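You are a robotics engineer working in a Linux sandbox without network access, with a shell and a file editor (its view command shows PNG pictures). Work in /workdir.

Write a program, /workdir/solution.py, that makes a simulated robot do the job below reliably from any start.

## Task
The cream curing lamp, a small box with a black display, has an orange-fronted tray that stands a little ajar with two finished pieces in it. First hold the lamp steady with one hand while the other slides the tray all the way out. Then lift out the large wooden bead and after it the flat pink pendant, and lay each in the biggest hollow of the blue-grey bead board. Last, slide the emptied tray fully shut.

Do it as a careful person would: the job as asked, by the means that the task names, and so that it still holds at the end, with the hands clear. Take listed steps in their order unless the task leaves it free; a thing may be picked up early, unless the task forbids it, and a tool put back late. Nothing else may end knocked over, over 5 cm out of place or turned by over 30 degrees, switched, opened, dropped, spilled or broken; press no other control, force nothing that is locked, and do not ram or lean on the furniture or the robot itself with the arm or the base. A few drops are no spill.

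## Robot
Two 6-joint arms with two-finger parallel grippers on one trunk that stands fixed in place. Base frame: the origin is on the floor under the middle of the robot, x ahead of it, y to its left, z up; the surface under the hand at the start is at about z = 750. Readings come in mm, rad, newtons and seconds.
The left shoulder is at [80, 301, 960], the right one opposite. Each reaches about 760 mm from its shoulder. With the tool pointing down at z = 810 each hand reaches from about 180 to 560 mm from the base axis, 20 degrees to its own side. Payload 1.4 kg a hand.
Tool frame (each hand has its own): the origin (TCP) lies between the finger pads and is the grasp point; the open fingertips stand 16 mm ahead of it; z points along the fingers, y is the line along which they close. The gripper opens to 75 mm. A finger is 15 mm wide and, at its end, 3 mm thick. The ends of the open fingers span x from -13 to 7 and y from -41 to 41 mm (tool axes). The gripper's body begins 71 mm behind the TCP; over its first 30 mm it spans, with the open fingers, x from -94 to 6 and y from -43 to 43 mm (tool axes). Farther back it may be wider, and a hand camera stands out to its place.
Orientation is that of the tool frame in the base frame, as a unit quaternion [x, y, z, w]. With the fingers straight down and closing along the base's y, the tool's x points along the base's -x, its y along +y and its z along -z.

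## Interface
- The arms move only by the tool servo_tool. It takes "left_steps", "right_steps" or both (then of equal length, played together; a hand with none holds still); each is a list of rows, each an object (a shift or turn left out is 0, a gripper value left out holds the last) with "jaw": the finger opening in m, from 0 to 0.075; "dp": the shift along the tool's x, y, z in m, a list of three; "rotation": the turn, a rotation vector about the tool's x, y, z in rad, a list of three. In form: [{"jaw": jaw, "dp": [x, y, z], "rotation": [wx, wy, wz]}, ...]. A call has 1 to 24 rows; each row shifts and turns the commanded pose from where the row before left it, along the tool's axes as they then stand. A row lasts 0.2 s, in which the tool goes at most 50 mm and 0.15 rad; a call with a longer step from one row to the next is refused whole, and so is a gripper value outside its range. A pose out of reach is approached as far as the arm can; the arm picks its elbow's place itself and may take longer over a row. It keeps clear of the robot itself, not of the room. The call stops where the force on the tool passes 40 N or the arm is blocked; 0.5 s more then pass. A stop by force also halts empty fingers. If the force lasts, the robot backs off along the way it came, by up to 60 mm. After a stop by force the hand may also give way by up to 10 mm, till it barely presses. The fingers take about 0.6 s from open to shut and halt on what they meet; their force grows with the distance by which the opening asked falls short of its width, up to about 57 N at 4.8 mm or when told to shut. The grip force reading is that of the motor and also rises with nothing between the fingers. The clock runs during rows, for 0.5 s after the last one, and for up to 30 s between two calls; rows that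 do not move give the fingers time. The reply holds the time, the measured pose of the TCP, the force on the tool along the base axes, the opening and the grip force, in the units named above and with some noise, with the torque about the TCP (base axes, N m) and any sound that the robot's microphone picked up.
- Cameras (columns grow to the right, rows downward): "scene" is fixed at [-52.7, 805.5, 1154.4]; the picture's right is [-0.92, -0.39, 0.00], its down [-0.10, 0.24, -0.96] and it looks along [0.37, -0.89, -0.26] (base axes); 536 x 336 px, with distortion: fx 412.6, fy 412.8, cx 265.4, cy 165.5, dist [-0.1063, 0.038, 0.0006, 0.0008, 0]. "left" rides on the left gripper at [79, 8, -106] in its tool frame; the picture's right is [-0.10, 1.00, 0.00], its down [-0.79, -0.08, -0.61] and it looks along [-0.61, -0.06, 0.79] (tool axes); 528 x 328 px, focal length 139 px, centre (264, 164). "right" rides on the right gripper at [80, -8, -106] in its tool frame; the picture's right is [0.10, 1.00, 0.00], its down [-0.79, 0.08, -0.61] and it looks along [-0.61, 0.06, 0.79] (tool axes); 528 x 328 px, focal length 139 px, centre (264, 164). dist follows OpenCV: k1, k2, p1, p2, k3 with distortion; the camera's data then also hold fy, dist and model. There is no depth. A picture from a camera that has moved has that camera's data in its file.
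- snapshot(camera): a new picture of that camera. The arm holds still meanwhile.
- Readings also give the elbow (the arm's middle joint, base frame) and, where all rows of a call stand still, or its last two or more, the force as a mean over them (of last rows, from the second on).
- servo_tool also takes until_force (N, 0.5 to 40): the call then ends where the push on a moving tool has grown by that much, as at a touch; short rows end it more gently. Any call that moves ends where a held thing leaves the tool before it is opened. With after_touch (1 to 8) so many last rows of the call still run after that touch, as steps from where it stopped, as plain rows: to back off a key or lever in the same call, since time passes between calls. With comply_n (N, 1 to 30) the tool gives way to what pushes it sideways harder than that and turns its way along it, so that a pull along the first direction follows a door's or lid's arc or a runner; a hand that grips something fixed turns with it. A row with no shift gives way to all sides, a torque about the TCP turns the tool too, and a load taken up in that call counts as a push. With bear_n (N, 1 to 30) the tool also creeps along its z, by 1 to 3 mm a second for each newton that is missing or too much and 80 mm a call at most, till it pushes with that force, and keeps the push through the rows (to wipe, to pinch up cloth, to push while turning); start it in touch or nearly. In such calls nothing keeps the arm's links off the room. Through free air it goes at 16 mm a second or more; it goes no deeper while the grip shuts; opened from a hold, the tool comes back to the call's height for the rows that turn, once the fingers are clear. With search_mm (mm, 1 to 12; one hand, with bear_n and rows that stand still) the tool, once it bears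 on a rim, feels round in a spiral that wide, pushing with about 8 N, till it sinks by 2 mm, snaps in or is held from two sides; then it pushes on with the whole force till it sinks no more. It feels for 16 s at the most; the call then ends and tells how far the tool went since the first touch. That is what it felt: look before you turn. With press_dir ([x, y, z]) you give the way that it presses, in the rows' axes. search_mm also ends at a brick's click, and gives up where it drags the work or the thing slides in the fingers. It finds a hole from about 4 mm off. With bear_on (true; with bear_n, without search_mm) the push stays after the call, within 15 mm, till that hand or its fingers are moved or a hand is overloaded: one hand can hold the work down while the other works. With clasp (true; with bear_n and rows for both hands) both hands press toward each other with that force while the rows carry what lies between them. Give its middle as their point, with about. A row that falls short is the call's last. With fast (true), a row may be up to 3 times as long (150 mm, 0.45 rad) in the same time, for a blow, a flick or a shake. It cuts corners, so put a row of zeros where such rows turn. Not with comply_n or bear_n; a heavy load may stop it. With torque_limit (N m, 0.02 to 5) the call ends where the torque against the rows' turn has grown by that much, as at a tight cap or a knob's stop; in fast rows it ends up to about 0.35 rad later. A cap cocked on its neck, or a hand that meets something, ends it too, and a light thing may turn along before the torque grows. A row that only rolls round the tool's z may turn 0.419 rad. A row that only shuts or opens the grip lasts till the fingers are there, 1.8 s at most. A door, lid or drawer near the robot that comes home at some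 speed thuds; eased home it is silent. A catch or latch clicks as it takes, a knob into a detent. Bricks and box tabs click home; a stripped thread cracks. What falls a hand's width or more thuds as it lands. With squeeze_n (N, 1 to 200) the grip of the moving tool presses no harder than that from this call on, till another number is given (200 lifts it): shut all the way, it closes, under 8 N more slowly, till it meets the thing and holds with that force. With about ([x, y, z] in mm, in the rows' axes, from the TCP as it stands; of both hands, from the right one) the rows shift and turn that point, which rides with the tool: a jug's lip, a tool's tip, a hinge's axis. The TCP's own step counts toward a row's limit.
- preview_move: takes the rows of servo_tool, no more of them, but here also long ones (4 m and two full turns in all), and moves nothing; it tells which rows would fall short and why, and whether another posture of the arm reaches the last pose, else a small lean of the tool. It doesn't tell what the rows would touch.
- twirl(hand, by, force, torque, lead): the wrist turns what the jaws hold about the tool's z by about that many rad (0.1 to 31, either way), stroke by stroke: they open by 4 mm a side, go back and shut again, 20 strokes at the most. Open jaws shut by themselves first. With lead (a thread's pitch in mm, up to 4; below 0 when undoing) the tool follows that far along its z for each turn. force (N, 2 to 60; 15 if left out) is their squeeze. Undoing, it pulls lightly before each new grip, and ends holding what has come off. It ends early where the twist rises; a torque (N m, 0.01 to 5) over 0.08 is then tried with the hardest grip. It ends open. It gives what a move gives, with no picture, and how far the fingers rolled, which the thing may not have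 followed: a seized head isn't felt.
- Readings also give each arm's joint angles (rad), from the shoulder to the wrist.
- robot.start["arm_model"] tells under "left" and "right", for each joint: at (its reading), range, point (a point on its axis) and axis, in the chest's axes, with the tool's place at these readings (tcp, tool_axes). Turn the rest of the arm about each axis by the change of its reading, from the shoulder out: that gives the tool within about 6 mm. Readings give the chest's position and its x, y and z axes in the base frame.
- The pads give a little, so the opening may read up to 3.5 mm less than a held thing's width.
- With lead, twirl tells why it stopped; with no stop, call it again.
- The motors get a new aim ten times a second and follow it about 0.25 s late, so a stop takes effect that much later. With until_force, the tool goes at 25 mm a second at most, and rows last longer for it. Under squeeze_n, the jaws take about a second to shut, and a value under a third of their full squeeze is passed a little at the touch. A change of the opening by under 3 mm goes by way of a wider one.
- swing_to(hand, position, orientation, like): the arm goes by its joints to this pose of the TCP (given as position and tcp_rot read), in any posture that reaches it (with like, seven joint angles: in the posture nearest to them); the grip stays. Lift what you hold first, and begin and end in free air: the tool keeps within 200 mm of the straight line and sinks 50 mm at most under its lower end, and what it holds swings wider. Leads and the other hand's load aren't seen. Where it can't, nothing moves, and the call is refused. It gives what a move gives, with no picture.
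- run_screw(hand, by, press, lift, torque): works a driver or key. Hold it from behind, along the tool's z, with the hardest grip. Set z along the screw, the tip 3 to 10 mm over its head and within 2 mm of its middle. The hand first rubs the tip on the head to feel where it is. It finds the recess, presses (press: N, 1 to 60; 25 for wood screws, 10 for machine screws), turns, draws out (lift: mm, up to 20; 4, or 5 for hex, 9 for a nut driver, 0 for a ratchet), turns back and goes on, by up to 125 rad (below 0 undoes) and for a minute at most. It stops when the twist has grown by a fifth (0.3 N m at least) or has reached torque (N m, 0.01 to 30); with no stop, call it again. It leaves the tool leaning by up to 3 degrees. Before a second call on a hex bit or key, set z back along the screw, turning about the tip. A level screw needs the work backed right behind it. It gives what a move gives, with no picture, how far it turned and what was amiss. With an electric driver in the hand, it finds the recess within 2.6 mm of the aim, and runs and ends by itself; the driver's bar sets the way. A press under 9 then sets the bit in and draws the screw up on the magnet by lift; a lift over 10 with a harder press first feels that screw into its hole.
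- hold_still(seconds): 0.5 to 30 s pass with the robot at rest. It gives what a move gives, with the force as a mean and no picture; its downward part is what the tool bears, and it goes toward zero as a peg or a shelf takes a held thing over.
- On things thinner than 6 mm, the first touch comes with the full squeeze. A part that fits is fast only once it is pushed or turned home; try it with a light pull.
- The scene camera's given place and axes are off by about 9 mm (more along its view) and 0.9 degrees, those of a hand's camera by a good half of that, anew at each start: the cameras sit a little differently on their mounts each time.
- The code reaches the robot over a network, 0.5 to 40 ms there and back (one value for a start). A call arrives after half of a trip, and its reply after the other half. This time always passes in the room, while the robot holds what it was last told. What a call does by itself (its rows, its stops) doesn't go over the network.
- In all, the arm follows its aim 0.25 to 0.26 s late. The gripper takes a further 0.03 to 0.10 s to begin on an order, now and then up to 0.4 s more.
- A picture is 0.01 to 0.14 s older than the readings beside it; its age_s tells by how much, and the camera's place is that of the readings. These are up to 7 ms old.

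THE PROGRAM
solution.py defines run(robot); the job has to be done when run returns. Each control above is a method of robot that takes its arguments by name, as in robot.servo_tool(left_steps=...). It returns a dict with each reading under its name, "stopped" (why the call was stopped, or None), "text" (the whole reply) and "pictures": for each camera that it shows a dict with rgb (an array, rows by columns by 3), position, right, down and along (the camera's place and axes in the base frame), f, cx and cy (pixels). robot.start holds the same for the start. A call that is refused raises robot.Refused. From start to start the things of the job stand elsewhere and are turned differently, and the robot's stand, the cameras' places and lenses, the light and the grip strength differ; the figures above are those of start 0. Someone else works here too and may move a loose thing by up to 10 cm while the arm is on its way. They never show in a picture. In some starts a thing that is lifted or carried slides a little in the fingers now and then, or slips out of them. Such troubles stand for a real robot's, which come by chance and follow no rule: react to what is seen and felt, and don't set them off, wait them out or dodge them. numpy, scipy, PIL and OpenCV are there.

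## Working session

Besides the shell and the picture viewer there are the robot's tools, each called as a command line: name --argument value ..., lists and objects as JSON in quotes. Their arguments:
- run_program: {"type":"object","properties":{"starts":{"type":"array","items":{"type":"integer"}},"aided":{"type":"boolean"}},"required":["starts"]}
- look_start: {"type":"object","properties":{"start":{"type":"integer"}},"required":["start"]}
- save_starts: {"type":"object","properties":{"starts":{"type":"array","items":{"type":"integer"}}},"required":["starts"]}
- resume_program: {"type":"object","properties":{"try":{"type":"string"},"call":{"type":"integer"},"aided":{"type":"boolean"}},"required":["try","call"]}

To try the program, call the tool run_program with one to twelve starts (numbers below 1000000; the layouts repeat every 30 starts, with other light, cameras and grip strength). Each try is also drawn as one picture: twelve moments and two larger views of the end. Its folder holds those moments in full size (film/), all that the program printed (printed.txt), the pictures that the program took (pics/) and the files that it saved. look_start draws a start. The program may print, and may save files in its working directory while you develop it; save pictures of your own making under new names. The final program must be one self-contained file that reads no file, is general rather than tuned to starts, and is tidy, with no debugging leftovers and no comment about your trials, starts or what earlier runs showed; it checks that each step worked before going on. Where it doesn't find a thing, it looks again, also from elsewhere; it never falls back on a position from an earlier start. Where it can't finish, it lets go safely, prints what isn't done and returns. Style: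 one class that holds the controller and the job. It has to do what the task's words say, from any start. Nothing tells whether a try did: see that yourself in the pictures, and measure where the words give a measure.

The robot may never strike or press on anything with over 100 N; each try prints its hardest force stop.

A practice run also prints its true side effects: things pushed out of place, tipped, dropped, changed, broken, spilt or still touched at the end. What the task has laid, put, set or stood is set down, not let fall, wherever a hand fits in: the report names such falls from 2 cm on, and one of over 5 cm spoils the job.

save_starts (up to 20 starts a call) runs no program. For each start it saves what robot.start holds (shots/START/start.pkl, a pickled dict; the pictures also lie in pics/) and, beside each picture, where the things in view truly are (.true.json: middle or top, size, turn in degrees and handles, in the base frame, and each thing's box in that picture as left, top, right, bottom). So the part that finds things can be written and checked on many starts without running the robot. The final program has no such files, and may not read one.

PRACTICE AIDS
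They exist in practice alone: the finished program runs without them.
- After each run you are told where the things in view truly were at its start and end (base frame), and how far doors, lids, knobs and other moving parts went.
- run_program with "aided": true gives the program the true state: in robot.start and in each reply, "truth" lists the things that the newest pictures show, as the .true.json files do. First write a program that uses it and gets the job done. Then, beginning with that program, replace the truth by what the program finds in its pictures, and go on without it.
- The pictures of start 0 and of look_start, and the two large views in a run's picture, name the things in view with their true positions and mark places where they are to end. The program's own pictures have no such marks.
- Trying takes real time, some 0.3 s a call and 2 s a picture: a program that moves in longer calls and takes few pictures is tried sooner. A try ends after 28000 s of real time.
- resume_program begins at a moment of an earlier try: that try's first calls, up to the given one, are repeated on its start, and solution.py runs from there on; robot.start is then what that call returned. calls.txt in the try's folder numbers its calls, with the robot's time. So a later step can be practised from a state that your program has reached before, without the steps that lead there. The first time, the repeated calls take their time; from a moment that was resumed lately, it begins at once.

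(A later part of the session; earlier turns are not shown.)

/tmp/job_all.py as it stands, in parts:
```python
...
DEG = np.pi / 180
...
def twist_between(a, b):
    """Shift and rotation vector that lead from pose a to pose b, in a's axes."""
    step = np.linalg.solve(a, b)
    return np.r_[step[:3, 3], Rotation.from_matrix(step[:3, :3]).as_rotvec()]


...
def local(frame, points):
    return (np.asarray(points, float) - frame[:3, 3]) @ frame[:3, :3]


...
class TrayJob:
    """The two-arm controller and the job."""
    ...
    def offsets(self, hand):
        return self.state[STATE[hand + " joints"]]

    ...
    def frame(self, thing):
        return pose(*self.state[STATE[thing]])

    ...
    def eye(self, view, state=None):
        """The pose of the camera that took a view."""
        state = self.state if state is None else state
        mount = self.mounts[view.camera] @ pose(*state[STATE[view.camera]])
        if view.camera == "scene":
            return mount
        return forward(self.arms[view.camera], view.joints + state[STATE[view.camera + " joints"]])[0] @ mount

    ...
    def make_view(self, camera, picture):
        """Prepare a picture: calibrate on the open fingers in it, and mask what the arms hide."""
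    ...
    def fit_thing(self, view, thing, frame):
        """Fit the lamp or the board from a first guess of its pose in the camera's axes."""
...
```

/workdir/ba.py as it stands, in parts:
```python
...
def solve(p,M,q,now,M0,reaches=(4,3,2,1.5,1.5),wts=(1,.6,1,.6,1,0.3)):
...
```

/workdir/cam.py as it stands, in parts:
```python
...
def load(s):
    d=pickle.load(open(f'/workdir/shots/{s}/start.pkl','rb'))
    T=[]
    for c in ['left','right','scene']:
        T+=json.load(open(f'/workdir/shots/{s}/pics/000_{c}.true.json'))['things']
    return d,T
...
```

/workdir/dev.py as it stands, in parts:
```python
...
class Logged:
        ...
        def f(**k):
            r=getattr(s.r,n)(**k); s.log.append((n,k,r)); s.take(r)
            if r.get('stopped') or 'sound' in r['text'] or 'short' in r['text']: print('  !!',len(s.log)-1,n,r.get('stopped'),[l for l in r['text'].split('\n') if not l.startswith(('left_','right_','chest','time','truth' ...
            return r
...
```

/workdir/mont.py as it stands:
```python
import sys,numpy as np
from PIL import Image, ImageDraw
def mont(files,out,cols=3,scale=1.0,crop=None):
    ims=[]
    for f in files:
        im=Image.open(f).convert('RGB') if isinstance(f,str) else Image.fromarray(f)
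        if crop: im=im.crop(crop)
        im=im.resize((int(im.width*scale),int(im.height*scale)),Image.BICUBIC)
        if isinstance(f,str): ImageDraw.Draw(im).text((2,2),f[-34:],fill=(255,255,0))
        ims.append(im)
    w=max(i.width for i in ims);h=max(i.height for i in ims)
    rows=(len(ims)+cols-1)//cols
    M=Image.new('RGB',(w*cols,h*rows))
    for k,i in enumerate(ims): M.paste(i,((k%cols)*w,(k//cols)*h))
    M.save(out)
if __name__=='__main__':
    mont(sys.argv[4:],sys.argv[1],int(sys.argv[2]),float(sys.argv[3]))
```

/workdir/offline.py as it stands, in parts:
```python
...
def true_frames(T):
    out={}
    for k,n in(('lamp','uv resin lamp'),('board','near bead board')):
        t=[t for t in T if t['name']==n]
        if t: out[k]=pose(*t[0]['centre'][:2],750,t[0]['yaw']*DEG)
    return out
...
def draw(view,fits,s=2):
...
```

View /tmp/a.png

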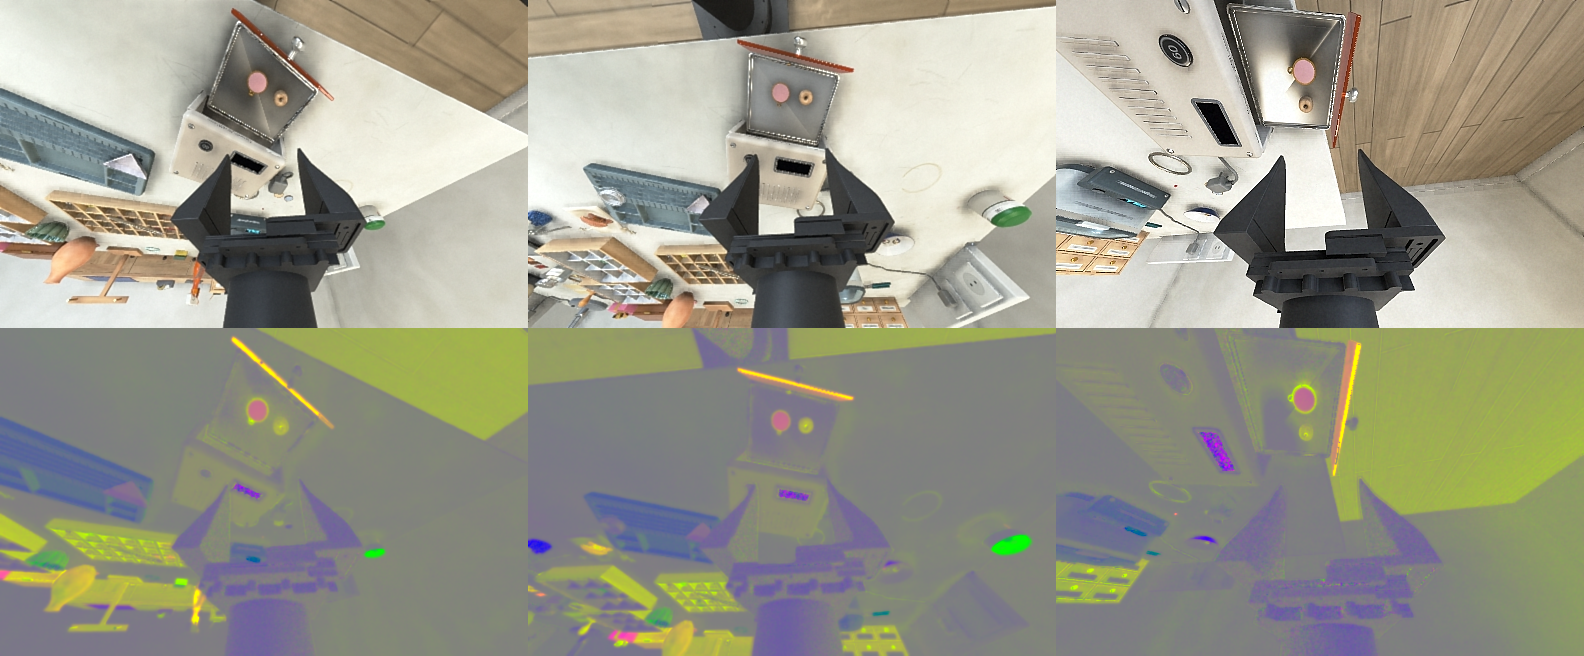

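```bash
cd /workdir && cut -c1-200 runs/009_start12/printed.txt; cat > t15.py <<'E'
from offline import *
np.set_printoptions(precision=2)
ims=[]
log=pickle.load(open(f'runs/009_start12/log.pkl','rb'))
J=TrayJob(SimpleNamespace(start=log[0][2])); F=true_frames(log[0][2]['truth'])
for i,(n,k,r) in enumerate(log):
    if n=='state':
        if k['thing']=='lamp' and i>10:
            v=last; J.state=r['state']
            fr=np.linalg.solve(r['eye'],J.frame('lamp')); f=J.fit_thing(v,'lamp',fr)
            w=twist_between(fr,f.frame)
            print(i,v.camera,f.quality,f.support,f.likeness,w[:3],w[3:]/DEG,'q',v.joints,'off',J.offsets(v.camera)/DEG)
            if 45<i<62: ims.append(draw(v,[('lamp',SimpleNamespace(frame=fr,travel=95))],1.5)); ims.append(draw(v,[('lamp',f)],1.5))
        continue
    J.readings.update(r)
    for c,p in r.get('pictures',{}).items(): last=J.make_view(c,p)
mont(ims[:6],'/tmp/a.png',2)
E
OMP_NUM_THREADS=1 python3 t15.py
```

```text
[0 t0] see scene lamp OK 0.76/66/0.95/d0 trav 19.9 20.0
[1 t0] see right lamp -- 0.00/0/0.00/d0 trav None 20.0
[2 t0] see left lamp OK 0.68/56/0.91/d1 0.70/57/0.90/d2 trav 21.6 20.0
[3 t0] see scene board -- 0.61/12/0.00/d0 trav None 20.0
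[4 t0] see right board -- 0.26/12/0.03/d0 trav None 20.0
[5 t0] see left board -- 0.33/14/-0.01/d0 trav None 20.0
[11 t8] see right board OK 0.87/84/0.44/d0 trav None 20.0
[14 t13] see right board OK 0.82/77/0.54/d2 trav None 20.0
[18 t21] see right lamp OK 0.07/6/-0.16/d9 0.93/82/0.93/d11 trav 19.6 20.0
[22 t29] see left lamp OK 0.51/45/0.69/d4 0.92/80/0.86/d8 trav 19.9 20.0
[23 t29] lamp [587.1 102.8 752.3] [-150.2    0.4    0.2] board [ 549.1 -233.9  749.8] [-38.3   0.1  -0.1]
[23 t29] plan 2.6 left [ 3.9  8.4  3.1  0.2 -0.1  0. ] [37.2 26.1 93.5] 0.6
[26 t39] see right lamp OK 0.85/75/0.90/d2 trav 20.2 20.0
[29 t42] hold right miss(lamp axes) [-2.2 -0.8  1.6] F [-2.5  1.1  7.3] slant 34.4 w 0.0
[32 t45] see left lamp OK 0.92/61/0.56/d9 trav 20.1 20.0
[35 t47] see left lamp OK 0.83/45/0.85/d4 trav 20.0 20.0
[38 t49] hook left miss(lamp axes) [-0.2  0.7 -0.5] F [-1.1  1.2  2.6] slant 10.9 w 40.0
[40 t53] slid left miss(lamp axes) [-1.5 -2.8  1.6] F [-5.5  4.7 -1.4] slant 10.5 w 40.0
[42 t54] leaned left miss(lamp axes) [0.2 0.5 0.9] F [-4.4  3.8 -1.6] slant 10.5 w 40.0
[44 t54] see left lamp OK 0.63/53/0.81/d7 0.60/50/0.85/d47 trav None 95.0
[45 t54] travel 95.0
[52 t66] see left lamp OK 0.38/31/0.32/d83 0.87/71/0.93/d39 trav 96.3 95.0
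[55 t69] see left lamp OK 0.83/55/0.00/d8 trav 95.4 95.0
[59 t78] see right lamp OK 0.81/65/0.88/d12 trav 96.6 95.0
[62 t80] see right lamp OK 0.82/69/0.89/d3 trav 95.9 95.0
[64 t80] shut plan 0.4 left [-20.1  39.7   3.1   0.1  -0.3  -0.   -0. ]
[64 t80] shut plan 3.7 right [48.  43.  -1.3 -0.2 -0.4  0.1 -0.2]
[67 t89] see left lamp OK 0.84/74/0.89/d7 trav 94.7 95.0
[72 t97] slid left miss(lamp axes) [-1.4  3.6  2.3] F [ 3.6 -3.7  1.3] slant 19.2 w 0.0
[74 t99] leaned left miss(lamp axes) [-0.3 -1.5  1.4] F [ 2.8 -2.9  0.3] slant 19.2 w 0.0
[76 t99] see left lamp OK 0.71/58/0.86/d8 trav 1.9 1.6
[77 t99] travel 1.9
[78 t100] slid left miss(lamp axes) [-0.2  2.6  4.6] F [-10.    7.7  -2.5] slant 19.2 w 0.0
[80 t101] leaned left miss(lamp axes) [-0.4 -3.4  1.1] F [ 5.8 -6.1  0.4] slant 19.2 w 0.0
[82 t101] see left lamp OK 0.74/59/0.85/d8 trav 0.3 -0.0
[83 t101] travel 0.3
[87 t107] see left lamp OK 0.95/83/0.92/d7 trav -0.2 -0.0
19 right 0.06787330316742081 6.0 -0.1634926135582071 [ 8.73 -2.    7.22] [-0.23  0.68 -0.69] q [ 0.67  0.95  0.79  0.86  1.51 -0.11] off [-0.65 -0.24  0.57 -2.26 -2.2  -1.84]
23 left 0.5090497737556561 45.0 0.6864081278256667 [-0.96 -7.93  4.47] [ 0.24  0.77 -0.5 ] q [0.35 0.81 0.79 1.04 1.66 0.26] off [-0.53  0.57 -0.63  1.04  2.11 -0.86]
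27 right 0.8484162895927602 75.0 0.9024919687074324 [-0.33 -0.07 -0.11] [-0.25 -0.38  0.11] q [0.53 0.98 0.9  0.69 1.48 0.93] off [-0.14 -0.14  0.58 -1.94 -2.29 -2.39]
33 left 0.9159021406727827 59.9 0.562150453446611 [-0.1  -1.91  0.16] [ 0.88  0.23 -0.14] q [0.21 0.82 1.07 1.03 1.58 0.67] off [-0.24  0.57 -0.24  1.14  2.52  0.66]
36 left 0.8420074349442379 45.300000000000004 0.8419066339894024 [ 0.51 -0.39  0.16] [ 0.3  -0.56 -0.27] q [0.21 0.88 1.14 0.91 1.58 0.67] off [-0.42  0.72 -0.88  2.36  2.7   0.57]
45 left 0.6338862559241706 53.5 0.8127900500513626 [-2.79 -2.27  0.17] [-0.04  0.28  0.1 ] q [0.06 0.72 1.52 0.67 1.55 0.53] off [-0.35  0.64 -0.79  2.39  2.93  0.6 ]
53 left 0.3779620853080568 31.9 0.31789915741585095 [-11.96  10.24  -8.25] [1.07 4.48 1.64] q [0.12 0.88 0.97 1.09 1.67 0.78] off [-0.39  0.79 -0.8   2.39  3.03  0.59]
56 left 0.8283132530120482 55.0 0.0 [-0.49 -2.55  1.3 ] [-0.55 -0.63 -0.06] q [0.01 0.81 0.95 1.33 1.48 1.74] off [-0.47  0.49 -0.55  2.56  3.23  0.49]
60 right 0.8097014925373133 65.1 0.8754929781624826 [-0.21  1.37  2.48] [-0.59 -0.42 -0.15] q [ 0.78  1.04  0.7   1.04  1.15 -0.79] off [ 0.79 -0.19  0.77 -2.24 -2.2  -1.71]
63 right 0.8173302107728336 69.8 0.8900720568070172 [ 1.97 -1.33  0.33] [-0.55 -0.34  0.01] q [ 0.85  1.02  0.74  0.83  1.44 -0.22] off [ 1.06  0.25  0.05 -1.89 -2.18 -1.58]
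68 left 0.843891402714932 74.6 0.8880170596100125 [ 1.76 -1.42 -1.92] [-0.68 -0.51 -0.34] q [-0.11  0.6   1.5   0.76  1.29  0.41] off [-0.74  0.64 -0.96  3.24  3.2   0.33]
77 left 0.7137592137592136 58.099999999999994 0.8633611081371646 [2.32 1.28 0.57] [-0.19 -0.23 -0.22] q [0.14 0.96 1.15 0.69 1.37 0.65] off [-0.76  0.75 -1.11  3.28  3.04  0.3 ]
83 left 0.7382465057179162 58.1 0.8560841299052965 [ 1.47  1.3  -0.12] [-0.23  0.03 -0.22] q [0.15 0.97 1.13 0.7  1.39 0.66] off [-0.88  0.72 -0.99  3.23  2.88  0.14]
88 left 0.9490950226244343 83.9 0.9178069373730241 [-0.67 -2.76 -1.02] [-0.83  0.12  0.2 ] q [0.39 0.79 0.88 1.01 1.84 0.62] off [-0.94  0.68 -0.89  3.18  2.8   0.07]
```

View /tmp/a.png

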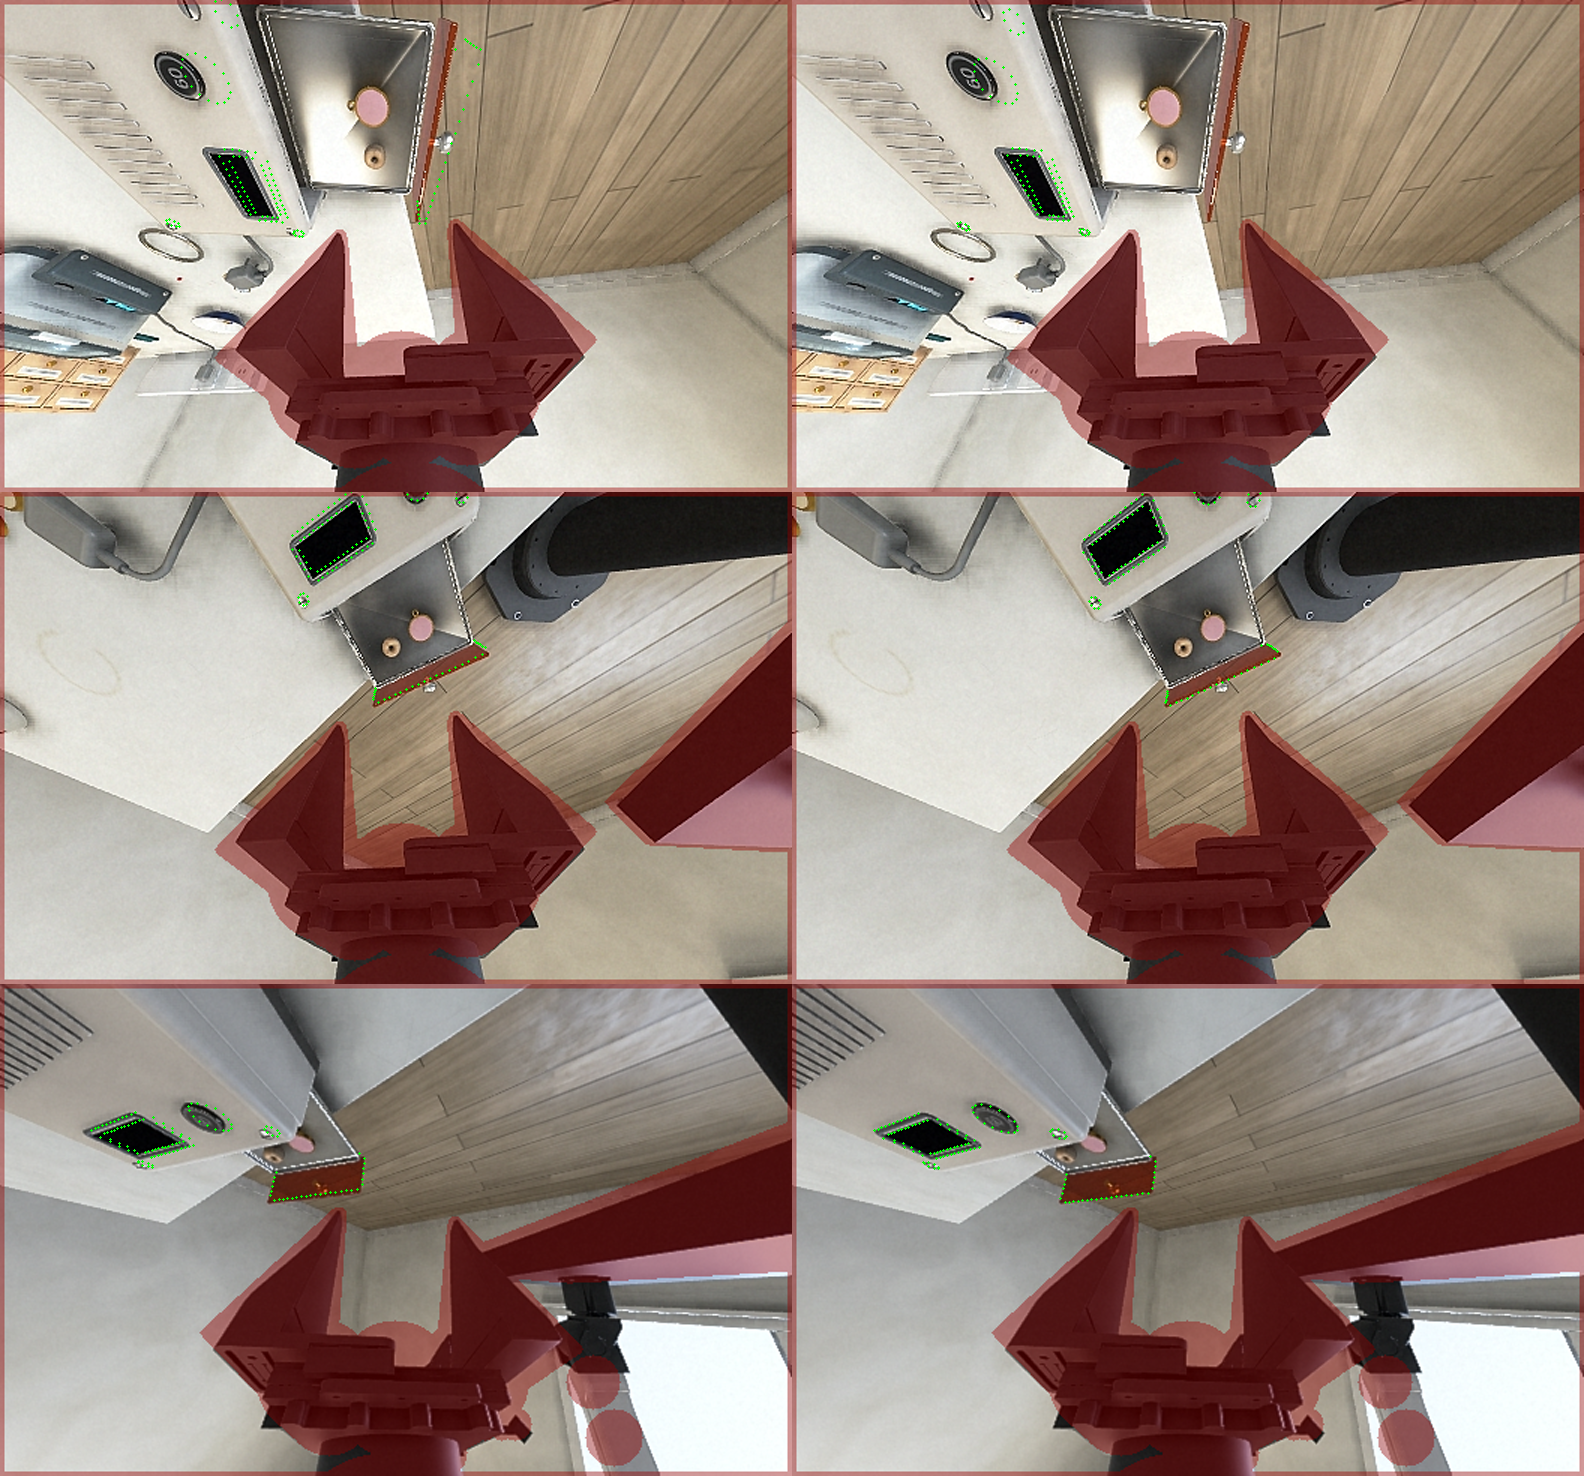

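```bash
cd /workdir && cat > t16.py <<'E'
from offline import *
np.set_printoptions(precision=2)
ims=[]
for run,idx in (('009_start12',(45,77)),('009_start0',(45,69))):
  log=pickle.load(open(f'runs/{run}/log.pkl','rb'))
  J=TrayJob(SimpleNamespace(start=log[0][2]))
  for i,(n,k,r) in enumerate(log):
    if n=='state':
        if i in idx:
            v=last; J.state=r['state']
            fr=np.linalg.solve(r['eye'],J.frame('lamp')); f=J.fit_thing(v,'lamp',fr)
            print(i,f.quality,local(f.frame,(0,0,0)),true_frames(T).get('lamp',np.eye(4))[:2,[0,3]].ravel())
            ims.append(draw(v,[('lamp',f)],3)[:600,200:1000+400])
        continue
    J.readings.update(r); T=r.get('truth',[])
    for c,p in r.get('pictures',{}).items(): last=J.make_view(c,p)
mont(ims[:6],'/tmp/a.png',2,.7)
E
OMP_NUM_THREADS=1 python3 t16.py
```

```text
45 0.640547263681592 [ 103.46 -192.06  144.24] [ -0.87 586.    -0.48  96.  ]
77 0.7137592137592136 [  73.73 -108.89  133.12] [ -0.87 586.    -0.48  96.  ]
45 0.5533175355450237 [ 146.56 -178.15  127.82] [ -0.26 414.    -0.97 198.  ]
69 0.592760180995475 [ 121.95 -248.02  195.17] [ -0.26 414.    -0.97 198.  ]
```

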